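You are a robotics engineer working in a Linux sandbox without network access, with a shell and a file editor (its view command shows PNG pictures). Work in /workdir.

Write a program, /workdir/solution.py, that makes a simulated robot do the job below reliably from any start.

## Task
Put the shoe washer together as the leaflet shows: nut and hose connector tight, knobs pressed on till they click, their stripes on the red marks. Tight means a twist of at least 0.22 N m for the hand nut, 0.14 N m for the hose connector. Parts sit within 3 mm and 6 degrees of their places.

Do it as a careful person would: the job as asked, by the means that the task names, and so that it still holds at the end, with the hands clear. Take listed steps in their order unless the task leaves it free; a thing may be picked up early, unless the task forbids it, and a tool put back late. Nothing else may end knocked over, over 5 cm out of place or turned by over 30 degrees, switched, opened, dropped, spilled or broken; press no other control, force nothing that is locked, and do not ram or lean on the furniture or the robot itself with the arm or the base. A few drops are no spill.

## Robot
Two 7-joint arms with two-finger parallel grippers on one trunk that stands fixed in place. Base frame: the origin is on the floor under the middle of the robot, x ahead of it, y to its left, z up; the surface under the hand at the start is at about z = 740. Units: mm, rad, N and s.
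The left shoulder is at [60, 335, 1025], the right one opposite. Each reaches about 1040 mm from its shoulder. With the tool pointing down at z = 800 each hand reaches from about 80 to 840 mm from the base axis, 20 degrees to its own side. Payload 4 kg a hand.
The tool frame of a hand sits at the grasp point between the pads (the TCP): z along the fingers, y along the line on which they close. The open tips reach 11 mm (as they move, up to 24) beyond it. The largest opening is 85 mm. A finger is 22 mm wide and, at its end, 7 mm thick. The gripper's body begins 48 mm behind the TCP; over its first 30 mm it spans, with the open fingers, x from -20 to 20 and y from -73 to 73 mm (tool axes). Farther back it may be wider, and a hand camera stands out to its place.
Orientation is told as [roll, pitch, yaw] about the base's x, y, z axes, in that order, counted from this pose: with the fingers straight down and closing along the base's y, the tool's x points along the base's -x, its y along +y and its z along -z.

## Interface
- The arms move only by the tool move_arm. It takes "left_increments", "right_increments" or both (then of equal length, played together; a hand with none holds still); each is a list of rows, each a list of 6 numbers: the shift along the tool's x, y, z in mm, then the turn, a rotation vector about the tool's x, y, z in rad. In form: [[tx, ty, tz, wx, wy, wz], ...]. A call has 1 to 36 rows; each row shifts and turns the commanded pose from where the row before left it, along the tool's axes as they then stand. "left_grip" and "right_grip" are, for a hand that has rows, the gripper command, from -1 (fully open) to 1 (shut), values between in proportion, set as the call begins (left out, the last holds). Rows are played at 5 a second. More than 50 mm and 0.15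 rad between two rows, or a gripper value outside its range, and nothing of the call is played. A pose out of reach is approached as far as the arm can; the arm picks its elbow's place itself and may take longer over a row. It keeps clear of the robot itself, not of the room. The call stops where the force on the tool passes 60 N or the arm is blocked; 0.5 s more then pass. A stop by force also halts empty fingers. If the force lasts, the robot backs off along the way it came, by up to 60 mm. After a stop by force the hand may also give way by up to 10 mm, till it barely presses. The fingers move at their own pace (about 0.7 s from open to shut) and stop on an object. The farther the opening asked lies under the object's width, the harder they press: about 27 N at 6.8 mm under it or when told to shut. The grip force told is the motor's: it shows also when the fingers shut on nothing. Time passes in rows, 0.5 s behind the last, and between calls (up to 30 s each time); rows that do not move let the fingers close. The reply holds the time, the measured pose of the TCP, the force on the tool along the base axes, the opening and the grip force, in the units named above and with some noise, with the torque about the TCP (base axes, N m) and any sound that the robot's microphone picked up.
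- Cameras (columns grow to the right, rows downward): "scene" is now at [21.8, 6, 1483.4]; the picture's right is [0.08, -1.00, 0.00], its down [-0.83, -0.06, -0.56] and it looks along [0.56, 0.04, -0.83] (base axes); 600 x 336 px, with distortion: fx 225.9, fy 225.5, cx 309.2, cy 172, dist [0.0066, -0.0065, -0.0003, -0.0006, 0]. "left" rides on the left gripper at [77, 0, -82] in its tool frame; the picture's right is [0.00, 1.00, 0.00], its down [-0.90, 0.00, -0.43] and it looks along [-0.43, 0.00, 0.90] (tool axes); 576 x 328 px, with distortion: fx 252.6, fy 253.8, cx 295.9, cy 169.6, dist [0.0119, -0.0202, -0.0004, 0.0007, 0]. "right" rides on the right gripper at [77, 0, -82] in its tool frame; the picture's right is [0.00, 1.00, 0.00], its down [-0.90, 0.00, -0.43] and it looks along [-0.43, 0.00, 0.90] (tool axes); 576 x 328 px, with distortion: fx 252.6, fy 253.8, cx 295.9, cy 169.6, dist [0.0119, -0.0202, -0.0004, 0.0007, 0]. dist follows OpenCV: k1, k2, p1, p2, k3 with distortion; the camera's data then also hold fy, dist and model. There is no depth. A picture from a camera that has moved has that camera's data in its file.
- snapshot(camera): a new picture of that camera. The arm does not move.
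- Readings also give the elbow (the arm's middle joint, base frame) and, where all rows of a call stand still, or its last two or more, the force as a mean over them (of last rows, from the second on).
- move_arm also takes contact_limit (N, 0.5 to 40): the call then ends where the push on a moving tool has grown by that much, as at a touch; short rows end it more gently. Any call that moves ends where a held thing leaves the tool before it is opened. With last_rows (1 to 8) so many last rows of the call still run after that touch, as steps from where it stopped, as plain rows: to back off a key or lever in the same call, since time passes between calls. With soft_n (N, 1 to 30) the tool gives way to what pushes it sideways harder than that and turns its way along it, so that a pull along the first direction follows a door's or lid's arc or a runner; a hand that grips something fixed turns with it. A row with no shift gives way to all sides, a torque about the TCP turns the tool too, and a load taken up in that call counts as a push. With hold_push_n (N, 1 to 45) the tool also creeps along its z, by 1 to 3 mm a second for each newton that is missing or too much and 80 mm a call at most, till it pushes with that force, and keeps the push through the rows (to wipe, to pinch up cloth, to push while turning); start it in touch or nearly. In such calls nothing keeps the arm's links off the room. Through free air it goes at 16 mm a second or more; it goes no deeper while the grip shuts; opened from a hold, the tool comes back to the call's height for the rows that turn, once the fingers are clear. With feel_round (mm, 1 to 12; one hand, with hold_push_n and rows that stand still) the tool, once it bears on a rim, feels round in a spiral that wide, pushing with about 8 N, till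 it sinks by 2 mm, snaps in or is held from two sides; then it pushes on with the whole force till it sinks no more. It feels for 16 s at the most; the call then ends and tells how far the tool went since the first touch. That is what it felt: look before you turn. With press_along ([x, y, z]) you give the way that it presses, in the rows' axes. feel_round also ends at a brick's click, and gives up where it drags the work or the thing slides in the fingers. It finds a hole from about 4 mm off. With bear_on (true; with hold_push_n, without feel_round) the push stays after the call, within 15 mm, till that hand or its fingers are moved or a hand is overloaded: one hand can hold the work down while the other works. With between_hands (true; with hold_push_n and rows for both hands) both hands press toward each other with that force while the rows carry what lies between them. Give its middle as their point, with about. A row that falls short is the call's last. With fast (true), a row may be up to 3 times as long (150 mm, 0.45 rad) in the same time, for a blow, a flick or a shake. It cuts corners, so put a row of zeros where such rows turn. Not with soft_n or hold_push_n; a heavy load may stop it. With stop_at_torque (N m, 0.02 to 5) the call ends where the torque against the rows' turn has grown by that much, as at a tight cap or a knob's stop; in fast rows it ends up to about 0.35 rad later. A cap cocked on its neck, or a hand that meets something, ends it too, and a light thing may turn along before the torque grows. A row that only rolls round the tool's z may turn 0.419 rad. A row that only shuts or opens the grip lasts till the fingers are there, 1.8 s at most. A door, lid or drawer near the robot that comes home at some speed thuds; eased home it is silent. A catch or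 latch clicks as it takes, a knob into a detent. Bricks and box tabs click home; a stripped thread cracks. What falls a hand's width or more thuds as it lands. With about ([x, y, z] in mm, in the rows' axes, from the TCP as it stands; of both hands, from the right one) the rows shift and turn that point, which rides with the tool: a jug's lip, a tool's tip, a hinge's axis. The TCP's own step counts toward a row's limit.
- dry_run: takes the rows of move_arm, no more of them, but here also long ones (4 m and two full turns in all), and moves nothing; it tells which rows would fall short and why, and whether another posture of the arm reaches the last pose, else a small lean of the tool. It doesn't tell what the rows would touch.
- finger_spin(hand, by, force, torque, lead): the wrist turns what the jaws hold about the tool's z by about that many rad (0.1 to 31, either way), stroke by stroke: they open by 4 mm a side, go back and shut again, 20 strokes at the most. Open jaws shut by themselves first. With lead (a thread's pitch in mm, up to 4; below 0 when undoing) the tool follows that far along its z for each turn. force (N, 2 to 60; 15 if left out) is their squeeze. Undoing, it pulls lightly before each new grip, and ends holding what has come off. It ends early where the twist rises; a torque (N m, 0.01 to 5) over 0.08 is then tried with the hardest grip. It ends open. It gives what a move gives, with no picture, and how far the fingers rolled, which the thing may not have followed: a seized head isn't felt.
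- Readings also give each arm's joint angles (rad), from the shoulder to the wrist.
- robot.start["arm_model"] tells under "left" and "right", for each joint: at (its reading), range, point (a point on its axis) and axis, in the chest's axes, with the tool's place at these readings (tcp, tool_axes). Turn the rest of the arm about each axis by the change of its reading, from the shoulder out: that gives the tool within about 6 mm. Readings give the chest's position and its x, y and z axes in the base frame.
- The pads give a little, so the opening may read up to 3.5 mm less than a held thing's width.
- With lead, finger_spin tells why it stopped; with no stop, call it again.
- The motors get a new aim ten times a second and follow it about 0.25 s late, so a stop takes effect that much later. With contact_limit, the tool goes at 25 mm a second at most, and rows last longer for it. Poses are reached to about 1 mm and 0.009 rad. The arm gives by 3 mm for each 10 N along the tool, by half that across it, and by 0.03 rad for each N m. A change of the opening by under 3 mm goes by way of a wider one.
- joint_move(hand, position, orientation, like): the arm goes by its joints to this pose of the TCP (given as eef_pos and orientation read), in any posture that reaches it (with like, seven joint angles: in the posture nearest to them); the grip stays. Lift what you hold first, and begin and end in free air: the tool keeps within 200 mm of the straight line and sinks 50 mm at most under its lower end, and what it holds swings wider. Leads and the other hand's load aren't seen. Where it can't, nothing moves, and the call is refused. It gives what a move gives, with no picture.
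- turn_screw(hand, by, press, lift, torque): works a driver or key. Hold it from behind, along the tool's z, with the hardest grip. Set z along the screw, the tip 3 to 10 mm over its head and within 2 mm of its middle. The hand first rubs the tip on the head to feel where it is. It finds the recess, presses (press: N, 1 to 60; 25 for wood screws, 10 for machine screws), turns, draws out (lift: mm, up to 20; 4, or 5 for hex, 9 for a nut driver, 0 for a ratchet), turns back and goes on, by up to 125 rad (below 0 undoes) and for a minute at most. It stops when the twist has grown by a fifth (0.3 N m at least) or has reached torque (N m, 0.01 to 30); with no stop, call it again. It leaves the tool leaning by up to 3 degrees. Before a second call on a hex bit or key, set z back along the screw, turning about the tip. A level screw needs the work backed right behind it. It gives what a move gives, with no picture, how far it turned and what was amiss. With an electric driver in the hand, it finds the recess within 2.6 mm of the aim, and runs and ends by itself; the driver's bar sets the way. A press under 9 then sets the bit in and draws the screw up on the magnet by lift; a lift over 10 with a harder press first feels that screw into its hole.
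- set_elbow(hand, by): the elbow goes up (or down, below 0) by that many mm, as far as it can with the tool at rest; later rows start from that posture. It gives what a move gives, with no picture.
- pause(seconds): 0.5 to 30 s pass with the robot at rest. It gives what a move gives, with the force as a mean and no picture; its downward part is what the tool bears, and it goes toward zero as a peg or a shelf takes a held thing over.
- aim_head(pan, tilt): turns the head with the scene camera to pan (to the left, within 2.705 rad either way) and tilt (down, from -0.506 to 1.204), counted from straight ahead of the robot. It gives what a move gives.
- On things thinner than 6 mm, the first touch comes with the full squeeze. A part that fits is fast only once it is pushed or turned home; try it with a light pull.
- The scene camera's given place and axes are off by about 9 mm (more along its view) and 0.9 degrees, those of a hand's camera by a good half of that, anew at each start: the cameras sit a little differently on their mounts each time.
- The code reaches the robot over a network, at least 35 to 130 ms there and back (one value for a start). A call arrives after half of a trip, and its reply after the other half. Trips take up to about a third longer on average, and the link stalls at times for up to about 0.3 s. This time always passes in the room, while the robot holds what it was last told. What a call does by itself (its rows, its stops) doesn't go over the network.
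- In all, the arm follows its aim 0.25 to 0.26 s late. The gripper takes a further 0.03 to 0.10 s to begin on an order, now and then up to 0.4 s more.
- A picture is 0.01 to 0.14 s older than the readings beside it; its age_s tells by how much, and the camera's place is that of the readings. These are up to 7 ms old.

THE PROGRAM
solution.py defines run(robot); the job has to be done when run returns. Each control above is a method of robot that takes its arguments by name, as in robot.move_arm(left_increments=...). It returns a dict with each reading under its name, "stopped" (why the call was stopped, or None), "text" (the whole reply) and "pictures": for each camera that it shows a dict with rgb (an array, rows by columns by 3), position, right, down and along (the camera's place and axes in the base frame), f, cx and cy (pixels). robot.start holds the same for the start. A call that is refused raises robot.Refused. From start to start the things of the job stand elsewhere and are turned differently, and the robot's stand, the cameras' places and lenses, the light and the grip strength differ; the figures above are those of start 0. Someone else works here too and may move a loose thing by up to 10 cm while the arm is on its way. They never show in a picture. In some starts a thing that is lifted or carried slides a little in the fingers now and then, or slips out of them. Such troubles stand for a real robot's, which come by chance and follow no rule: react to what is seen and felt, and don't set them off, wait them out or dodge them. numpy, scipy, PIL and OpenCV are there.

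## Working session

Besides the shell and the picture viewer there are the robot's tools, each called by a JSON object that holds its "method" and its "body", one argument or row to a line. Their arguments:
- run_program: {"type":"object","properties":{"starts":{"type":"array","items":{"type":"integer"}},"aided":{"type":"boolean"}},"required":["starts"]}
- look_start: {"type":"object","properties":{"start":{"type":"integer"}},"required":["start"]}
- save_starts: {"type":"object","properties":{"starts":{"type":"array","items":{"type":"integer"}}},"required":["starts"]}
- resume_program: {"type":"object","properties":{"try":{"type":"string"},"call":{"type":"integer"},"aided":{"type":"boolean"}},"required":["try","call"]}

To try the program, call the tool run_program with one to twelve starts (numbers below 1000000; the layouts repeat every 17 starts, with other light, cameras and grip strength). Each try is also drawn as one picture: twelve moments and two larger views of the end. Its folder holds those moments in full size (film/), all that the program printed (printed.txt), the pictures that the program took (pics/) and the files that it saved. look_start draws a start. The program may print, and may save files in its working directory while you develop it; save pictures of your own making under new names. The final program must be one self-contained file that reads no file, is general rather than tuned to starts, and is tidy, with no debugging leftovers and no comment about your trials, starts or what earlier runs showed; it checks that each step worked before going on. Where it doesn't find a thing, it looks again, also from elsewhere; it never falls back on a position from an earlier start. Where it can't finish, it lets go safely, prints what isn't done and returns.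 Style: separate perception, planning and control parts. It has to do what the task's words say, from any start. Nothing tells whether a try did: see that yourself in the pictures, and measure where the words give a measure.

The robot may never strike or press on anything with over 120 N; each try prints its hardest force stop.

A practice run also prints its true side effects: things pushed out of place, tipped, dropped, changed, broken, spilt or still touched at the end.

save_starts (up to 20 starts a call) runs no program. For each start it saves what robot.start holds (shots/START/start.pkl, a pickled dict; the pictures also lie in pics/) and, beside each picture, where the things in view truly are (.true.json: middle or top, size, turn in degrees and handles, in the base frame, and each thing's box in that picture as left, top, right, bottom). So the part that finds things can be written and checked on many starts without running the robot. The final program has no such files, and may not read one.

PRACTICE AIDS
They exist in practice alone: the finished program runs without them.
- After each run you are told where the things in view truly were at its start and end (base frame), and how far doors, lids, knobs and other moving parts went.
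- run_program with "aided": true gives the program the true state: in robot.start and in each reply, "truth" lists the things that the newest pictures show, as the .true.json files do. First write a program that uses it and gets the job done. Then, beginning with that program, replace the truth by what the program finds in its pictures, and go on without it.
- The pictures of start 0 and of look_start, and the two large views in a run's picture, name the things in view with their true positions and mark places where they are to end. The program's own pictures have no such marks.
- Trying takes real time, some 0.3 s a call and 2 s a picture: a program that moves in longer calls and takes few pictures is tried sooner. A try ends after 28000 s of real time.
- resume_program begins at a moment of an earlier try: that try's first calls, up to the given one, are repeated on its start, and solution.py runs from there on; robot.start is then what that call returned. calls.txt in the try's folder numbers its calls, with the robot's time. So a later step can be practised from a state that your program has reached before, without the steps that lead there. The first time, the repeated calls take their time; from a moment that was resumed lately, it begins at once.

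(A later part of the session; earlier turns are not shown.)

```bash
cd /workdir && cat src/40_finding.py
```

```text
# ======================================================================================
# Perception: finding things
# ======================================================================================

CHANCE = np.random.default_rng(0)
# Colours that a surface of another colour may be taken for.
BLUISH = ("casing", "pale", "steel")
LOOKS_LIKE = {**{colour: (*SHADES,) for colour in (*SHADES, "mesh", "wall")}, **{colour: (*SHADES, "blue") for colour in BLUISH},
              "wood": ("orange", "brass", "pink", "grey", "bristle"), "orange": ("brass", "wood", "pink"),
              "yellow": ("brass",), "red": ("pink",), "blue": ("black", "bristle"), "print": TELLING, "finger": TELLING}


class Sight:
    """A view together with the known things in it, which hide some of it and account for some."""

    def __init__(self, view, bodies=()):
        self.view, self.rays = view, view.rays(view.grid)
        self.depth = np.full(view.grid.shape[:2], 1e5, np.float32)
        self.known, self._gains = {}, {}
        for body in (*view.screens, *bodies):
            self.add(body)

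    def add(self, body):
        depth, index, _ = (part.reshape(*self.depth.shape, -1) for part in body.cast(self.view.eye, self.rays))
        index = np.where(depth < self.depth[..., None], index, -1)[..., 0]
        self.depth, self._gains = np.minimum(self.depth, depth[..., 0], dtype=np.float32), {}
        colours = np.array([solid.colour for solid in body.solids] + [""])[index]
        for colour in set(colours[index >= 0]):
            covered = ndimage.binary_dilation(index >= 0 if isinstance(body, Part) else colours == colour)
            if colour in BLUISH:
                covered &= self.view.evidence("deep blue")[1::3, 1::3] < 0.5
            for alike in (colour, *LOOKS_LIKE.get(colour, ())):
                self.known[alike] = self.accounted(alike) | covered

    def at(self, table, pixels):
        """Entries of a table over the view's grid at pixels."""
        cells = np.clip(pixels // 3, 0, np.array(table.shape[::-1]) - 1).astype(int)
        return table[cells[..., 1], cells[..., 0]]

    def accounted(self, colour):
        """The cells of the grid in which known things would account for a colour."""
        return self.known.get(colour, np.zeros(self.depth.shape, bool))

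    def gain(self, colour):
        """Down to -1 where the picture lacks a colour; up to 1 where it has it and nothing known accounts for that."""
        if colour not in self._gains:
            gain = 2 * self.view.evidence(colour) - 1
            accounted = cv2.resize(self.accounted(colour).astype(np.uint8), gain.shape[::-1], interpolation=cv2.INTER_NEAREST)
            self._gains[colour] = np.where(accounted, np.minimum(gain, 0), gain)
        return self._gains[colour]

    def votes(self, colour, points):
        """The gain at each point of a table of points; 0 where it can't be seen."""
        local = apply(inverse(self.view.pose), points).astype(np.float32)
        pixels = self.view.pixels(local)
        gains = cv2.remap(self.gain(colour), pixels[..., 0], pixels[..., 1], cv2.INTER_LINEAR)
        return gains * (self.at(self.depth, pixels) > norm(local) - 8)

    def patches(self, kind):
        """Rays to the patches of about a part's size and colour that nothing known accounts for."""
        shape = self.depth.shape[::-1]
        gain = cv2.resize(np.maximum(self.gain(kind.colour), 0), shape, interpolation=cv2.INTER_AREA)
        width = 0.6 * kind.patch * self.view.focus[0] / 3 / (self.view.eye[2] - TABLE_HEIGHT)
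        contrast = cv2.GaussianBlur(gain, (0, 0), width) - cv2.GaussianBlur(gain, (0, 0), 2.5 * width)
        peaks = (contrast == ndimage.maximum_filter(contrast, int(3 * width) | 3)) & (contrast > 0.1)
        return self.rays[peaks.ravel()], self.depth[peaks]

    def compare(self, part, new):
        """A part's outline against the patch of its colour: overlap, share in sight and area gained.

        For a `new` part, what known things account for doesn't count.
        """
        view, colour = self.view, part.kind.colour
        distance = norm(part.middle - view.eye)
        corners, margin = view.project(part.corners()), 7 * view.focus[0] / distance
        low, high = corners.min(0) - margin, corners.max(0) + margin
        if np.any(high < 0) or np.any(low > view.size) or np.any(high - low > 1500):
            return 0.0, 0.0, 0.0
        stride = max(1.0, np.sqrt(np.prod(high - low) / 4000))
        pixels = np.stack(np.meshgrid(*(np.arange(*ends, stride) for ends in zip(low, high))), -1)
        depth, index, normals = (table.reshape(*pixels.shape[:2], -1) for table in part.cast(view.eye, view.rays(pixels)))
        depth, index = depth[..., 0], index[..., 0]
        own = np.array([solid.colour == colour for solid in part.solids] + [False])[index] * 1.0
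        if colour == "white":
            own *= ramp(normals[..., 2], -0.1, 0.6)     # white sides are as dim as the table
        halo = (ndimage.distance_transform_edt(index < 0) * stride < margin) & (index < 0)
        free = view.holds(pixels) & (self.at(self.depth, pixels) > np.minimum(depth, distance) - 8)
        shown = free & ~(self.at(self.accounted(colour), pixels) & (halo | new))
        found = sample(view.evidence(colour), pixels).clip(0, 1)
        joint = np.sum(own * shown) + np.sum(halo * found * np.where(shown, 1, 0.3 * free))
        gain = np.sum(own * free * sample(self.gain(colour), pixels))
        for number, solid in enumerate(part.solids):
            if solid.colour != colour and solid.colour in TELLING:
                gain += np.sum(sample(self.gain(solid.colour), pixels)[free & (index == number)])
        return np.sum(own * shown * found) / max(joint, 1), np.sum(own * shown) / max(own.sum(), 1), gain * stride ** 2


@dataclass
class Match:
    overlap: float      # of a part's outline and the patch of its colour, from 0 to 1
    views: float        # how many full views of it the sights add up to
    gain: float         # rises with each pixel that the pose accounts for, to compare poses by


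def match(part, sights, place=None, new=True):
    overlaps, shares, gains = np.array([sight.compare(part, new) for sight in sights] + [(0, 0, 0)]).T
    scales = [norm(sight.view.eye - (part.middle if place is None else place)) / sight.view.focus[0] for sight in sights]
    return Match(overlaps @ shares ** 2 / max(shares @ shares, 1e-6), shares.sum(), gains[:-1] @ np.square(scales))


@lru_cache
class Skin:
    """Points all over a shape, by which many poses of it are weighed against pictures at once."""

    def __init__(self, solids, count=330):
        body, corners = Body(solids, np.eye(4)), corners_of(solids)
        self.middle, size = (corners.min(0) + corners.max(0)) / 2, np.ptp(corners, axis=0)
        steps = np.arange(120) + 0.5
        height = 1 - steps / 60
        self.outlooks = np.c_[np.sqrt(1 - height ** 2)[:, None] * np.c_[np.cos(2.4 * steps), np.sin(2.4 * steps)], height]
        eyes = self.middle + self.outlooks * max(600, 1.5 * norm(size))
        found = []
        for eye in eyes[::3]:
            rays = unit(self.middle + size * CHANCE.uniform(-0.5, 0.5, (250, 3)) - eye)
            depth, index, normals = body.cast(eye, rays)
            found.append(np.c_[eye + rays * np.where(index < 0, 0, depth)[:, None], normals, index][index >= 0])
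        found = CHANCE.permutation(np.vstack(found))
        found = found[np.isin([solids[int(index)].colour for index in found[:, 6]], TELLING)]
        for spacing in norm(size) * 0.02 * 1.1 ** np.arange(30):
            cells = np.c_[found[:, :3] // spacing, np.round(found[:, 3:6] * 0.71)]
            chosen = found[np.unique(cells, axis=0, return_index=True)[1]]
            if len(chosen) <= count:
                break
        self.points, self.normals = chosen[:, :3], chosen[:, 3:6]
        self.colours = np.array([solids[int(index)].colour for index in chosen[:, 6]])
        self.shown = np.array([body.cast(eye, unit(self.points - eye))[0] > norm(self.points - eye) - 1 for eye in eyes])
        self.worth = np.where(self.colours == self.colours[np.argmin(chosen[:, 6])], 4, 2) / len(chosen)

    def scores(self, poses, sights, place):
        """Each pose's silhouette, summed over the sights' gains; `place` is where the poses are about."""
        points = self.points @ poses[:, :3, :3].transpose(0, 2, 1) + poses[:, None, :3, 3]
        total = np.zeros(len(poses))
        for sight in sights:
            eyes = np.einsum("nji,nj->ni", poses[:, :3, :3], sight.view.eye - poses[:, :3, 3])
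            offsets = eyes - self.middle
            facing = np.maximum(eyes @ self.normals.T - dot(self.points, self.normals), 0)
            shown = self.shown[np.argmax(offsets @ self.outlooks.T, axis=1)] * facing * self.worth
            for colour in set(self.colours):
                own = self.colours == colour
                total += (dot(sight.votes(colour, points[:, own]), shown[:, own])
                          * norm(place - sight.view.eye) ** 2 / norm(offsets) ** 3)
        return total


def jostled(poses, spreads, middle):
    """Poses shifted and turned at random, in their own axes and about a point of theirs."""
    steps = CHANCE.normal(size=(len(poses), 6)) * spreads
    moves = np.tile(np.eye(4), (len(poses), 1, 1))
    moves[:, :3, :3] = Rotation.from_rotvec(steps[:, 3:]).as_matrix()
    moves[:, :3, 3] = steps[:, :3] + middle - moves[:, :3, :3] @ middle
    return poses @ moves


def climb(rate, poses, spreads, middle, chains=16, rounds=9):
    """Improves the best rated poses by trial, dropping the laggards; gives three, the best first."""
    ratings = rate(poses)
    for number in range(rounds):
        best = np.argsort(-ratings)[:max(3, int(chains * 0.72 ** number))]
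        poses, ratings, brood = poses[best], ratings[best], max(5, 60 // len(best))
        young = jostled(poses.repeat(brood, 0), np.multiply(spreads, 0.75 ** number), middle)
        poses = np.concatenate([poses[:, None], young.reshape(len(best), brood, 4, 4)], 1)
        ratings = np.c_[ratings, rate(young).reshape(len(best), brood)]
        poses, ratings = poses[np.arange(len(best)), ratings.argmax(1)], ratings.max(1)
    return poses[np.argsort(-ratings)], np.sort(ratings)[::-1]


def scattered(pose, xs, ys, headings):
    return np.array([pose @ shift(x, y) @ turn(z=angle) for x, y, angle in itertools.product(xs, ys, headings)])


def locate(solids, sights, poses, spread, attitude=np.eye(4)):
    """The level pose, at or near one of `poses`, at which a large thing suits the sights best."""
    skin, place = Skin(solids), poses[:, :3, 3].mean(0)
    spreads = (spread, spread, 0, 0, 0, spread / norm(skin.points - skin.middle).max())
    poses, ratings = climb(lambda tried: skin.scores(tried @ attitude, sights, place), poses, spreads, np.zeros(3), 10, 10)
    return poses[0], ratings[0]


def over_table(table, points, beyond=150):
    """Which points are over the table, or a little beyond its ends, where another may adjoin it."""
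    return np.all(abs(apply(inverse(table.pose), points)[..., :2]) < np.add(TABLE[0].half, (0, beyond)), axis=-1)


def seeds(kind, sights, table):
    """Points over the table at which the sights agree on a patch of a part's colour, the likeliest first."""
    rises = np.r_[min(kind.height, 30) / 2, np.arange(20, 200, 6)]
    lines = []
    for sight in sights:
        rays, depths = sight.patches(kind)
        rays, depths = rays[rays[:, 2] < -0.3], depths[rays[:, 2] < -0.3]
        depths = np.minimum(depths, (TABLE_HEIGHT - sight.view.eye[2]) / rays[:, 2])
        lines += list(sight.view.eye + rays[:, None] * (depths[:, None] + rises / rays[:, 2:])[..., None])
    if not lines:
        return []
    lines = np.array(lines)
    around = [np.zeros(3)] + [apply(turn(z=angle), (0.7 * kind.patch, 0, 0)) for angle in np.arange(6) * np.pi / 3]
    votes = sum(sight.votes(kind.colour, lines + offset) + 0.5 * abs(sight.votes(kind.colour, lines + offset))
                for sight in sights for offset in around) / len(around)
    votes = np.where(over_table(table, lines), votes - rises / 400, -1)
    points, votes = lines[np.arange(len(lines)), votes.argmax(1)], votes.max(1)
    return [points[number] for number in np.argsort(-votes) if votes[number] > 0.15]


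def rough_poses(kind, seed, sights, ground):
    """Likely poses of a part at a seed: upright on the ground, and lying or leaning."""
    skin, corners = Skin(kind.solids), corners_of(kind.solids)
    eye = min((sight.view.eye for sight in sights), key=lambda place: norm(place - seed))

    def heights(poses):
        return (poses[:, 2, :3] @ corners.T).min(1) + poses[:, 2, 3] - ground

    def guesses(leans):
        angles = np.c_[CHANCE.uniform(0, 2 * np.pi, len(leans)), leans, CHANCE.uniform(0, 2 * np.pi, len(leans))]
        poses = np.tile(np.eye(4), (len(leans), 1, 1))
        poses[:, :3, :3] = Rotation.from_euler("ZYZ", angles).as_matrix()
        poses[:, 2, 3] -= heights(poses)
        offsets = poses[:, :3, 2] * CHANCE.uniform(0, kind.height, (len(leans), 1))
        along = (poses[:, 2, 3] + offsets[:, 2] - seed[2]) / (eye[2] - seed[2]) * CHANCE.integers(0, 2, len(leans))
        poses[:, :2, 3] = (seed + along[:, None] * (eye - seed) - offsets + CHANCE.normal(0, 4, offsets.shape))[:, :2]
        return poses

    def rate(poses):
        above = heights(poses)
        return skin.scores(poses, sights, seed) * (1 - 0.004 * above.clip(0, 25) + 0.03 * above.clip(-25, 0))

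    if not kind.is_long:
        return [climb(rate, guesses(np.zeros(60)), (4, 4, 0, 0, 0, 0.4), skin.middle, 4, 7)[0][0],
                climb(rate, guesses(np.full(100, np.pi / 2)), (4, 4, 4, 0.2, 0.2, 0.4), skin.middle, 8, 7)[0][0]]
    found = []
    for leans, spreads in ((np.zeros(100), (3, 3, 5, 0, 0, 0.4)),
                           (CHANCE.choice([0.3, 0.6, 0.9, 1.2, 1.4] + [np.pi / 2] * 4, 500), (4, 4, 12, 0.1, 0.1, 0.4))):
        found.append((*(best[0] for best in climb(rate, guesses(leans), spreads, skin.middle, 12, 7)), spreads))
    poses = []
    for pose, rating, spreads in found:
        if rating >= max(other[1] - 0.15 * abs(other[1]) for other in found):
            # The outline tells little of the roll round the long axis, or of which end is which.
            for end, side in itertools.product((0, np.pi) if lean(pose) > 0.9 else (0,), (0, np.pi)):
                variants = [pose @ shift(*skin.middle) @ turn(y=end) @ turn(z=side + roll) @ shift(*-skin.middle)
                            for roll in np.arange(-2, 3) * np.pi / 5]
                poses.append(climb(rate, np.array(variants), np.multiply(spreads, (0.7,) * 5 + (0.4,)), skin.middle, 5)[0][0])
    return poses


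def aligned(part, views, others):
    """An upright part turned so that its hole, ribs, corners or stripe lie on the views' crispest edges."""
    def crispness(pose):
        groups = [group for group in (Edges(view, Part(part.kind, pose), others, 1.5) for view in views) if group.count]
        for group in groups:
            group.measure(1.0)
        return sum(group.weight.sum() - 0.3 * group.count for group in groups)

    angles = np.arange(0, 2 * np.pi / part.kind.symmetry - 0.01, 0.087 if part.kind is DISC else 0.175)
    return Part(part.kind, max((part.pose @ turn(z=angle) for angle in angles), key=crispness))


def refine(part, views, others=(), reaches=(5, 3, 2, 1.5)):
    """Fits a part's edges; one that stands upright stays so, and on the table if it is there."""
    if lean(part.pose) > 0.01:
        return fit_edges(views, part, (5, 5, 5, 0.12, 0.12, 0.12), reaches, others, frame(part.middle))
    rise = 0.001 if abs(part.pose[2, 3] - TABLE_HEIGHT) < 0.01 else 4
    return fit_edges(views, part, (4, 4, rise, 1e-5, 1e-5, 0.2), reaches, others)


def measure(part, views, others):
    """Like `refine`, but it sets a part on the table that nearly is, and finds a heading that the outline doesn't tell."""
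    fit = refine(part, views, others)
    if lean(fit.pose) > 0.01:
        return fit
    above = fit.pose[2, 3] - TABLE_HEIGHT
    part = Part(part.kind, raised(fit.pose, -above) if above < 4 else fit.pose)
    if part.kind.symmetry and not part.kind.is_long:
        part = aligned(part, views, others)
    return refine(part, views, others, (2, 1.5, 1.5))


def estimate(kind, seed, sights, bodies, guesses=()):
    """The fit that best accounts for the sights at a seed; upright unless it is clearly not."""
    ground = seed[2] + 5 - first_hit(bodies, seed + 5 * UP, -UP[None])[0]

    def rating(fit):
        gain = match(Part(kind, fit.pose), sights, seed).gain
        return gain + abs(gain) * (0.5 * fit.share + (0.15 if kind.is_long else 0.3) * (lean(fit.pose) < 0.01))

    poses = [*guesses, *rough_poses(kind, seed, sights, ground if ground > TABLE_HEIGHT + 45 else TABLE_HEIGHT)]
    return max((measure(Part(kind, pose), [sight.view for sight in sights[:4]], bodies) for pose in poses), key=rating)


def collides(part, bodies):
    """Whether a part would be deep inside one of the bodies."""
    core = apply(part.pose, Skin(part.solids).points)
    return any(np.mean(body.distance(core) < -2) > 0.3 for body in bodies)


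def find(kind, sights, table, bodies, wanted, blanks):
    """Up to `wanted` parts of a kind; each is added to the sights and to `bodies` as it is found.

    At `blanks` a close look has shown none, so only a sure find counts there.
    """
    found, doubtful, tried = [], [], []

    def accept(part):
        found.append(part)
        bodies.append(part)
        for sight in sights:
            sight.add(part)

    for seed in seeds(kind, sights, table):
        if len(found) == wanted or len(tried) > 3 * wanted + 6:
            break
        if any(norm(seed - other) < 20 for other in tried) or any(part.distance(seed) < 12 for part in found):
            continue
        near = [sight for sight in sights if sight.view.sees(seed[None], bodies)[0]]
        near = sorted(near, key=lambda sight: norm(sight.view.eye - seed))[:7]
        if not any(sight.votes(kind.colour, seed[None, None])[0, 0] for sight in near):
            continue
        tried.append(seed)
        fit = estimate(kind, seed, near, bodies)
        part = Part(kind, fit.pose)
        if collides(part, bodies) or not over_table(table, part.middle):
            continue
        agreement = match(part, near)
        part.m, part.share = agreement, fit.share  #DEBUG
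        if agreement.overlap > 0.6 and fit.share > 0.6 and agreement.views > min(1.2, 0.6 * len(sights)):
            accept(part)
        elif all(norm(part.middle - blank) > 30 for blank in blanks):
            likeness = agreement.overlap * fit.share
            if likeness > (0.25 if over_table(table, part.middle, 0) else 0.4) and agreement.views > 0.3:
                doubtful.append((likeness * min(agreement.views, 1.5), part))
    for _, part in sorted(doubtful, key=lambda pair: -pair[0]):
        agreement = match(part, sights)
        if len(found) < wanted and agreement.overlap > 0.4 and agreement.views > 0.3:
            accept(part)
    return found


def fit_held(view, part, tool, bodies, margin):
    """Fits a part between the fingers.  It may have slid or tipped, but only a fit that is better by `margin` counts."""
    closing = tool[:3, 1]
    up = unit(UP - closing * closing[2])
    pivot = frame(tool[:3, 3], np.c_[np.cross(closing, up), closing, up])
    spin = 0.03 if part.kind is KNOB else 0.002     # the pads set a part's heading; only the knob's stripe tells more

    def slid(pose, across):
        return fit_edges([view], Part(part.kind, pose), (across, 0.3, 3, 0.01, 0.06, spin), (6, 3, 2, 1.5), pivot=pivot)

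    def best(fits):
        return max(fits, key=lambda fit: fit.share)

    kept = fit_edges([view], part, (0.2, 0.3, 0.3, 0.002, 0.004, spin), (2, 1.5), pivot=pivot)
    moved = best(slid(part.pose, across) for across in (0.05, 3))
    if max(kept.share, moved.share) < 0.7:
        steps = itertools.product(np.arange(-9, 10, 3), np.arange(-12, 4, 3), np.arange(-0.45, 0.46, 0.05))
        poses = np.array([pivot @ shift(x, 0, z) @ turn(y=tip) @ inverse(pivot) @ part.pose for x, z, tip in steps])
        ratings = Skin(part.solids).scores(poses, [Sight(view, bodies)], part.middle)
        moved = best([moved, *(slid(pose, 3) for pose in poses[np.argsort(-ratings)[:12:2]])])
    if moved.share > max(kept.share + margin, 0.5 + margin):
        return moved.pose
    return kept.pose if part.kind is KNOB else part.pose


LEVEL = (1, 1, 0.002, 1e-5, 1e-5, 0.006)    # spreads, for each mm, of a thing that stands on the table


def facing(views, washer):
    """The washer's pose or the one turned half round: whichever has the console's white top where the views show it."""
    top = np.array(list(itertools.product(range(165, 220, 10), range(-120, 121, 10), [CONSOLE_TOP])))

    def whiteness(pose):
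        points = apply(pose, top)
        white = np.concatenate([sample(view.evidence("white"), view.project(points)[None])[0][view.sees(points)] for view in views])
        return np.sum(white - 0.6) / (len(white) + len(top))

    return max((washer, washer @ turn(z=np.pi)), key=whiteness)


def locate_washer(views):
    """The washer's rough pose, from views of the whole of it."""
    poses = scattered(shift(z=TABLE_HEIGHT), range(300, 750, 45), range(-270, 271, 45), np.arange(12) * np.pi / 6)
    return facing(views, locate(WASHER_HULL, [Sight(view) for view in views], poses, 18)[0])


def locate_rails(views, near):
    """The washer's rough pose near a known place, from views into its tub."""
    poses = scattered(near, range(-75, 76, 25), range(-75, 76, 25), np.arange(18) * np.pi / 18)
    rails = tuple(solid for solid in WASHER_HULL if solid.colour == "green")
    return facing(views, locate(rails, [Sight(view) for view in views], poses, 12)[0])


def calibrate(views, washer):
    """Learns how a camera sits from its views of the washer, and fits the washer's pose."""
    camera, tries = views[0].camera, []
    for depth in (0, -10, 10, -20, 20):
        camera.mount = shift(z=depth)
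        fit = fit_edges(views, Body(WASHER, washer), np.multiply(LEVEL, 8), (12, 8, 5, 3, 2, 1.5), cameras=[camera], spacing=5)
        tries.append((fit, camera.mount))
        if fit.share > 0.9:
            break
    fit, camera.mount = max(tries, key=lambda done: done[0].share)
    return fit_edges(views, Body(WASHER, fit.pose), np.multiply(LEVEL, 3), (2, 1.5), cameras=[camera])


def find_furniture(sights, washer):
    """The table, and the wall, the leaflet and the racks, which are added to the sights."""
    level = frame(washer[:3, 3])
    table = Body(TABLE, locate(TABLE, sights, scattered(level, range(-100, 251, 50), range(-250, 251, 50), (0,)), 25)[0])
    table.pose = fit_edges([sight.view for sight in sights], table, np.multiply(LEVEL, 10), (12, 6, 3),
                           [Body(WASHER_HULL, washer)], spacing=12).pose
    furniture = []

    def add(*bodies):
        for body in bodies:
            furniture.append(body)
            for sight in sights:
                sight.add(body)

    add(Body(WALL, table.pose))
    poses = scattered(table.pose, range(-50, 200, 40), range(-400, 401, 50), (-0.3, 0, 0.3))
    stand = locate(SHEET, sights, poses, 20, SHEET_ON_STAND)[0]
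    sheet = fit_edges([sight.view for sight in sights], Body(SHEET, stand @ SHEET_ON_STAND), np.multiply(LEVEL, 10),
                      (12, 8, 4, 3), [Body(WASHER_HULL, washer)], frame(stand[:3, 3]), spacing=8).pose
    add(Body(SHEET, sheet), Body(STAND, sheet @ inverse(SHEET_ON_STAND)))
    for side in (1, -1):
        poses = scattered(table.pose, range(-200, 201, 50), side * np.arange(0, 570, 25), (-0.3, 0, 0.3))
        rack = Body(RACK, locate(RACK, sights, poses, 12)[0])
        add(Body(RACK, fit_edges([sight.view for sight in sights], rack, np.multiply(LEVEL, 10), (10, 6, 3),
                                 [Body(WASHER_HULL, washer)], spacing=5).pose))
    return table, furniture
```

```bash
cd /workdir && cat src/45_scene.py src/50_paths.py
```

```text
# ======================================================================================
# Perception: what is known of the scene
# ======================================================================================

# The plainest parts are sought first, since each one found accounts for some of the pictures.
SEARCH_ORDER = (BRUSH, FILTER, *RINGS.values(), DISC, NUT, CUP, CONNECTOR, KNOB, SPACER)


class Scene:
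    """The washer, the furniture, the loose parts and those that are in their seats."""

    def __init__(self, washer):
        self.washer, self.steps = washer, leaflet_steps()
        self.table, self.loose = None, []
        self.furniture = [Body(WALL, frame(washer[:3, 3] + (70, 0, 0)))]    # till it has been seen
        self.filled = {}    # for each filled seat, its part's pose in the washer's frame
        self.blanks = {kind: [] for kind in SEARCH_ORDER}   # where a part was believed to be, but wasn't

    def fitted(self, without=None):
        return [Part(seat.kind, self.washer @ pose) for seat, pose in self.filled.items() if seat is not without]

    def fixed(self):
        return [Body(WASHER_HULL, self.washer), *self.furniture, *self.fitted()]

    def bodies(self, *without):
        return [*self.fixed(), *(part for part in self.loose if part not in without)]

    @contextmanager
    def without(self, part):
        """The scene as it will be once a part has been taken away."""
        loose, self.loose = self.loose, [other for other in self.loose if other is not part]
        yield
        self.loose = loose

    def vacant(self, seats=None):
        return [seat for seat in seats or itertools.chain(*self.steps) if seat not in self.filled]

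    def parts(self, kind):
        return [part for part in self.loose if part.kind is kind]

    def missing(self):
        """How many parts of each kind are neither in a seat nor known to lie about."""
        counts = {kind: sum(seat.kind is kind for seat in self.vacant()) - len(self.parts(kind)) for kind in SEARCH_ORDER}
        return {kind: count for kind, count in counts.items() if count > 0}

    def stands_free(self, part):
        """Whether a part stands on the bare table, so that one view tells its whole pose."""
        foot = part.pose[:3, 3]
        return (lean(part.pose) < 0.01 and abs(foot[2] - TABLE_HEIGHT) < 0.5
                and all(body.distance(foot) > 5 for body in self.fixed()))

    def orient(self, views, tub_views):
        """Settles the side that the console is on and fits washer, cameras and furniture."""
        self.washer = facing([*views, *tub_views], self.washer)
        cameras = list({id(view.camera): view.camera for view in tub_views}.values())
        near = [view for view in views if norm((view.eye - self.washer[:3, 3])[:2]) < 330]
        fit = fit_edges([*tub_views, *near], Body(WASHER, self.washer), np.multiply(LEVEL, 3), (3, 2, 1.5), cameras=cameras)
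        note("orient", fit.pose, share=fit.share, mounts=[step_between(np.eye(4), c.mount) * (1, 1, 1, 57, 57, 57) for c in cameras])  #DEBUG
        self.washer = fit.pose
        self.table, self.furniture = find_furniture([Sight(view, self.fixed()[:1]) for view in views], self.washer)

    def forget_gone(self, views, but=None):
        """Forgets the loose parts that fresh views show not to be where they were, and gives them."""
        sights = [Sight(view, self.bodies()) for view in views]
        agreements = [match(part, sights, new=False) for part in self.loose]
        gone = [part for part, agreement in zip(self.loose, agreements)
                if agreement.views > 0.7 and agreement.overlap < 0.3 and part is not but]
        for part, agreement in zip(self.loose, agreements):  #DEBUG
            if agreement.views > 0.7 and agreement.overlap < 0.45: note("weak " + part.kind.name, part.pose, overlap=agreement.overlap, views=agreement.views)  #DEBUG
        self.loose = [part for part in self.loose if part not in gone]
        return gone

    def seek_missing(self, views):
        bodies = self.bodies()
        sights = [Sight(view, bodies) for view in views]
        for kind, count in self.missing().items():
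            before = len(self.loose)  #DEBUG
            self.loose += find(kind, sights, self.table, bodies, count, self.blanks[kind])
            for part in self.loose[before:]: note("found " + kind.name, part.pose, m=getattr(part, "m", None) and (part.m.overlap, part.m.views, part.share))  #DEBUG

    def reassess(self, part, views):
        """Works out a loose part's pose anew from close views; forgets the part if it isn't there."""
        bodies = self.bodies(part)
        sights = [Sight(view, bodies) for view in views]
        place, fit = part.middle, estimate(part.kind, part.middle, sights, bodies, [part.pose])
        agreement = match(Part(part.kind, fit.pose), sights, new=False)
        note("reassess " + part.kind.name, fit.pose, share=fit.share, overlap=agreement.overlap, moved=gap(part.pose, fit.pose))  #DEBUG
        part.pose, part.views = fit.pose, views
        if agreement.overlap < 0.45 or fit.share < 0.35 or collides(part, bodies):
            self.loose.remove(part)
            self.blanks[part.kind].append(place)

    def confirm(self, part, view):
        """Corrects a loose part's pose, if a fresh view shows it about where it was."""
        bodies = self.bodies(part)
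        fit = measure(part, [*part.views, view], bodies)
        seen = Part(part.kind, fit.pose)
        agreement = match(seen, [Sight(view, bodies)], new=False)
        share = fit_edges([view], seen, np.multiply(LEVEL, 0.3), (1.5,), bodies).share
        note("confirm " + part.kind.name, fit.pose, share=share, overlap=agreement.overlap, views=agreement.views, moved=step_between(part.pose, fit.pose) * (1, 1, 1, 57, 57, 57))  #DEBUG
        moved = norm(seen.middle - part.middle)
        # The hand's shadow dulls the colours, so crisp edges make up for a poor overlap.
        if share < 0.55 or moved > 10 or agreement.overlap < (0.2 if part.views and moved < 1.5 else max(0.3, 1 - share)):
            return False
        part.pose = fit.pose
        return True

    def track_washer(self, view, others=()):
        """Follows the washer, which isn't fixed to the table; False if the view doesn't show it as expected."""
        for spread, reaches in ((2, (3, 2, 1.5)), (10, (16, 10, 6, 3, 2, 1.5))):
            fit = fit_edges([view], Body(WASHER, self.washer), np.multiply(LEVEL, spread), reaches, [*self.fitted(), *others])
            note("washer", None, share=fit.share, moved=step_between(self.washer, fit.pose)[[0, 1, 5]] * (1, 1, 57), doubt=fit.doubt[[0, 1, 5]] * (1, 1, 57))  #DEBUG
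            if fit.share > 0.65:
                step = abs(step_between(self.washer, fit.pose))
                if np.any((step > np.multiply(LEVEL, 0.9) + 3 * fit.doubt)[[0, 1, 5]]):
                    self.washer = fit.pose
                return True
        return False

    def seat_error(self, seat, views, likeness=0.15):
        """The step from a filled seat to its part as the views show it; None if the part isn't there."""
        part = Part(seat.kind, self.washer @ self.filled[seat])
        bodies = [Body(WASHER, self.washer), *self.fitted(seat)]
        start = aligned(part, views, bodies) if seat.kind is KNOB else part
        fit = fit_edges(views, start, (1, 1, 2, 1e-5, 1e-5, 0.1), (4, 2, 1.5), bodies)
        agreement = match(Part(seat.kind, fit.pose), [Sight(view, bodies) for view in views], new=False)
        note("seated " + seat.kind.name, None, share=fit.share, overlap=agreement.overlap, views=agreement.views, error=step_between(part.pose, fit.pose)[[0, 1, 2, 5]] * (1, 1, 1, 57))  #DEBUG
        return step_between(part.pose, fit.pose) if agreement.overlap * fit.share > likeness else None
# ======================================================================================
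# Planning: reach, room and paths
# ======================================================================================

CRUISE = 195.0          # across the table the hand and its load keep this far above it
ROOMY = 30.0            # more room than this is not told apart


def eased(distance, angle, pace=30.0):
    """Shares of a move, one for each row, that start and end gently."""
    count = int(np.ceil(max(distance / pace, angle / 0.09))) + 1
    even = np.arange(1, count + 1) / count
    return even * even * (3 - 2 * even)


def line(start, end, pace=30.0):
    """Poses along the straight way, without the start."""
    return np.array([blend(start, end, share) for share in eased(*gap(start, end), pace)])


def downward(spin=0.0, tilt=0.0):
    """The tool pointing down, tilted toward its camera's side and then turned about the upright."""
    return turn(z=spin) @ turn(y=np.pi + tilt)


class Arm:
    """An arm's reach, worked out for the posture with the elbow up."""

    def __init__(self, side, start):
        model = start["arm_model"][side]
        points = np.array(model["point"])
        self.side, self.sign = side, 1 if side == "left" else -1
        self.shoulder = start["chest position"] + points[1] @ np.array(start["chest axes"])
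        self.upper, self.fore = norm(points[3] - points[1]), norm(points[5] - points[3])
        self.hand = norm(model["tcp"] - points[5])
        self.rest = shift(*self.shoulder + (320, 270 * self.sign, 95)) @ downward(np.pi, 0.2)

    def joints(self, positions, directions):
        """Wrist, elbow and the wrist's hinge for places and directions of the tool."""
        wrist = positions - self.hand * directions
        span, toward = norm(wrist - self.shoulder)[..., None], unit(wrist - self.shoulder)
        along = (self.upper ** 2 - self.fore ** 2 + span ** 2) / (2 * span)
        out = np.sqrt(np.maximum(self.upper ** 2 - along ** 2, 0))
        elbow = self.shoulder + along * toward + out * unit(UP - toward * toward[..., 2:])
        return wrist, elbow, unit(np.cross(wrist - elbow, directions))

    def bearing(self, pose):
        """The heading from the shoulder to the wrist."""
        x, y, _ = pose[:3, 3] - self.hand * pose[:3, 2] - self.shoulder
        return np.arctan2(y, x)

    def posture(self, pose):
        """Rough joint angles, with the elbow up and ahead, for a tool that points down on that bearing."""
        return [-self.sign * self.bearing(pose), 0.2, 0.0, 1.1, 0.0, 1.75, 0.0]

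    def perches(self, pose):
        """Poses near the shoulder, and about on the bearing of a pose, in which the arm can change its posture."""
        bearing = self.sign * np.clip(self.sign * self.bearing(pose), -0.9, 1.2)
        return [shift(*self.shoulder) @ turn(z=bearing + aside) @ shift(radius) @ downward(np.pi)
                for aside in (0, 0.5, -0.5) for radius in (400, 350)]

    def lean_out(self, poses):
        """How far the upper arm leans toward the hand; where it stands upright the arm may wind itself up."""
        wrist, elbow, _ = self.joints(poses[..., :3, 3], poses[..., :3, 2])
        return dot(elbow - self.shoulder, unit((wrist - self.shoulder) * (1, 1, 0))) / self.upper

    def roll(self, poses):
        """The last joint's angle."""
        hinge = self.joints(poses[..., :3, 3], poses[..., :3, 2])[2]
        return np.arctan2(-dot(hinge, poses[..., :3, 0]), -dot(hinge, poses[..., :3, 1]))

    def strain(self, poses):
        """0 for poses well within reach, rising to 1 at its bounds."""
        wrist, elbow, _ = self.joints(poses[..., :3, 3], poses[..., :3, 2])
        span = norm(wrist - self.shoulder)
        bend = np.arccos(np.clip(dot(unit(wrist - elbow), poses[..., :3, 2]), -1, 1))
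        stretch = self.upper + self.fore - 14
        return np.max([np.zeros_like(span), 1 + (span - stretch) / 45, 1 + (275 - span) / 45,
                       1 + (bend - 1.95) / 0.15, 1 + (0.3 - bend) / 0.2, 1 + (abs(self.roll(poses)) - 2.8) / 0.4,
                       1 + (150 - norm((wrist - self.shoulder)[..., :2])) / 60], axis=0)

    def arc(self, start, end, pace=30.0):
        """Poses along a straight way on which the last joint turns evenly, so never past its ends."""
        rolls = self.roll(start), self.roll(end)
        angle = abs(rolls[1] - rolls[0]) + norm(end[:3, 2] - start[:3, 2])
        while True:
            shares = np.r_[0, eased(gap(start, end)[0], angle, pace)][:, None]
            positions = start[:3, 3] + shares * (end[:3, 3] - start[:3, 3])
            z = unit(start[:3, 2] + shares * (end[:3, 2] - start[:3, 2]))
            hinge, roll = self.joints(positions, z)[2], rolls[0] + shares * (rolls[1] - rolls[0])
            y = -np.cos(roll) * hinge - np.sin(roll) * np.cross(z, hinge)
            poses = np.tile(np.eye(4), (len(shares), 1, 1))
            poses[:, :3] = np.stack([np.cross(y, z), y, z, positions], -1)
            turns = np.arccos(np.clip((np.sum(poses[1:, :3, :3] * poses[:-1, :3, :3], (1, 2)) - 1) / 2, -1, 1))
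            if turns.max() < 0.14 or angle > 15:
                return poses[1:]
            angle = max(angle, 0.09 * len(turns)) * 1.25


class Room:
    """What a hand has to keep clear of, and the ways that it has."""

    def __init__(self, arm, bodies, opening, load=None):
        self.arm, self.bodies = arm, bodies
        self.spheres = hand_spheres(round(opening))
        if load is not None:
            self.spheres = np.vstack([self.spheres, np.c_[apply(load.pose, load.kind.spheres[:, :3]),
                                                          load.kind.spheres[:, 3]]])

    def _balls(self, poses):
        wrist, elbow, _ = self.arm.joints(poses[:, :3, 3], poses[:, :3, 2])
        forearm = wrist[:, None] + np.linspace(0.2, 1, 5)[:, None] * (elbow - wrist)[:, None]
        middles = np.einsum("nij,kj->nki", poses[:, :3, :3], self.spheres[:, :3]) + poses[:, None, :3, 3]
        return np.concatenate([middles, forearm], 1), np.r_[self.spheres[:, 3], 55, 60, 65, 70, 75]

    def heights(self, poses):
        """How far the lowest point of the hand and its load is above the table."""
        middles, radii = self._balls(np.reshape(poses, (-1, 4, 4)))
        return (middles[..., 2] - radii).min(1) - TABLE_HEIGHT

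    def clearance(self, poses):
        """The room round the hand at each pose; the table is known so well that a third will do."""
        poses = np.asarray(poses)
        middles, radii = self._balls(poses.reshape(-1, 4, 4))
        radii = np.broadcast_to(radii, middles.shape[:2])
        room = np.minimum(3 * (middles[..., 2] - radii - TABLE_HEIGHT), ROOMY)
        for body in self.bodies:
            low, high = body.bounds
            near = np.all(abs(middles - (low + high) / 2) < (high - low) / 2 + radii[..., None] + ROOMY, axis=-1)
            if near.any():
                room[near] = np.minimum(room[near], body.distance(middles[near]) - radii[near])
        return room.min(1).reshape(poses.shape[:-2])

    def allows(self, poses, room, strain=1.0):
        return self.arm.strain(poses).max() <= strain and bool(np.all(self.clearance(poses) >= room))

    def _climbs(self, pose, height):
        """Ways from a pose up to a height: straight, slanting toward the shoulder, or along the tool."""
        rise = height - self.heights(pose)[0]
        strain = max(1.0, self.arm.strain(pose) + 0.1)
        room = min(self.clearance(pose) - 1.5, 12)
        inward = unit((self.arm.shoulder - pose[:3, 3]) * (1, 1, 0))
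        if rise <= 0:
            yield pose, np.zeros((0, 4, 4))
            return
        backward = -pose[:3, 2] * (1, 1, 0) / max(-pose[2, 2], 0.5)
        slants = [0 * inward, 0.35 * inward, backward, 0.8 * inward, -0.4 * inward]
        slants += [0.5 * apply(turn(z=angle), inward) for angle in (1.0, -1.0, 2.0, -2.0)]
        for slant, tilt in sorted(itertools.product(slants, (0, 0.3, 0.55)), key=lambda way: norm(way[0]) + 1.5 * way[1]):
            top = frame(pose[:3, 3] + rise * (UP + slant), (turn(*np.cross(UP, inward) * tilt) @ pose)[:3, :3])
            top = raised(top, height - self.heights(top)[0])
            if self.arm.strain(top) <= 1:
                way = line(pose, top, 22)
                if self.allows(way, np.minimum(room + norm(way[:, :3, 3] - pose[:3, 3]) / 25, 12), strain):
                    yield top, way

    def routes(self, start, end):
        """Ways from one pose to another, the plainest first; each is a table of poses."""
        strain = max(1.0, self.arm.strain(start) + 0.1, self.arm.strain(end) + 0.1)
        lowest = min(self.heights([start, end]))
        if lowest >= CRUISE or norm((end - start)[:2, 3]) < 90:
            way = self.arm.arc(start, end)
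            room = min(self.clearance([start, end]).min() - 1.5, 15)
            if self.allows(way, room, strain) and self.heights(way).min() > min(lowest, CRUISE) - 12:
                yield way
        for height in (CRUISE, TUB_TOP + 16, TUB_TOP + 45, TUB_TOP + 80, TUB_TOP + 120):
            ups = list(itertools.islice(self._climbs(start, height), 3))
            downs = list(itertools.islice(self._climbs(end, height), 3)) if ups else []
            for (first, up), (last, down) in itertools.product(ups, downs):
                room = min(self.clearance([first, last]).min() - 1.5, 18)
                for across in self._crossings(first, last):
                    if self.allows(across, room, strain) and self.heights(across).min() > CRUISE - 25:
                        yield np.concatenate([up, across, down[-2::-1], end[None]])
                        break

    def _crossings(self, first, last):
        direct = self.arm.arc(first, last)
        yield direct
        middle = direct[len(direct) // 2]
        outward = unit((middle[:3, 3] - self.arm.shoulder) * (1, 1, 0))
        for out, up in ((0, 40), (-100, 20), (100, 20), (-180, 60)):
            via = shift(*out * outward + up * UP) @ middle
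            yield np.concatenate([self.arm.arc(first, via), self.arm.arc(via, last)])


def viewpoints(room, target, distance, current, wish=UP, roll=None, earlier=(), floor=0.0):
    """Tool poses from which the camera sees a point, the best first.

    `wish` is the direction to look from, `roll` the last joint's angle to prefer, and `earlier` are
    places that it has been seen from and that the new one is to differ from.  The hand stays
    `floor` above the table.
    """
    directions = [UP] + [apply(turn(z=spin) @ turn(y=tilt), UP) for tilt in (0.25, 0.5, 0.8)
                         for spin in np.arange(12) * np.pi / 6]
    poses, costs = [], []
    for direction, reach in itertools.product(directions, (distance, distance * 1.35)):
        if first_hit(room.bodies, target + direction * reach, -direction[None])[0] < reach - 25:
            continue
        likeness = sum(ramp(norm(direction - unit(place - target)), 0.6, 0.1) for place in earlier)
        for spin in np.arange(12) * np.pi / 6:
            camera = shift(*target + direction * reach) @ swing(UP, direction) @ downward(spin)
            poses.append(camera @ inverse(CAMERA_ON_TOOL))
            costs.append(2 * norm(direction - wish) + 2 * likeness + 2 * (reach / distance - 1))
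    if not poses:
        return []
    poses, arm = np.array(poses), room.arm
    strain, rolls = arm.strain(poses), arm.roll(poses)
    costs += 0.5 * strain + 0.5 * (1 + poses[:, 2, 2]) + norm(poses[:, :3, 3] - current[:3, 3]) / 600
    costs += ramp(arm.lean_out(poses), 0.2, -0.1)
    costs += 0.12 * abs(rolls - arm.roll(current)) if roll is None else 0.6 * abs(rolls - roll)
    poses = poses[np.argsort(costs)][strain[np.argsort(costs)] < 0.9]
    return poses[(room.clearance(poses) >= 20) & (room.heights(poses) >= floor)] if len(poses) else []
```

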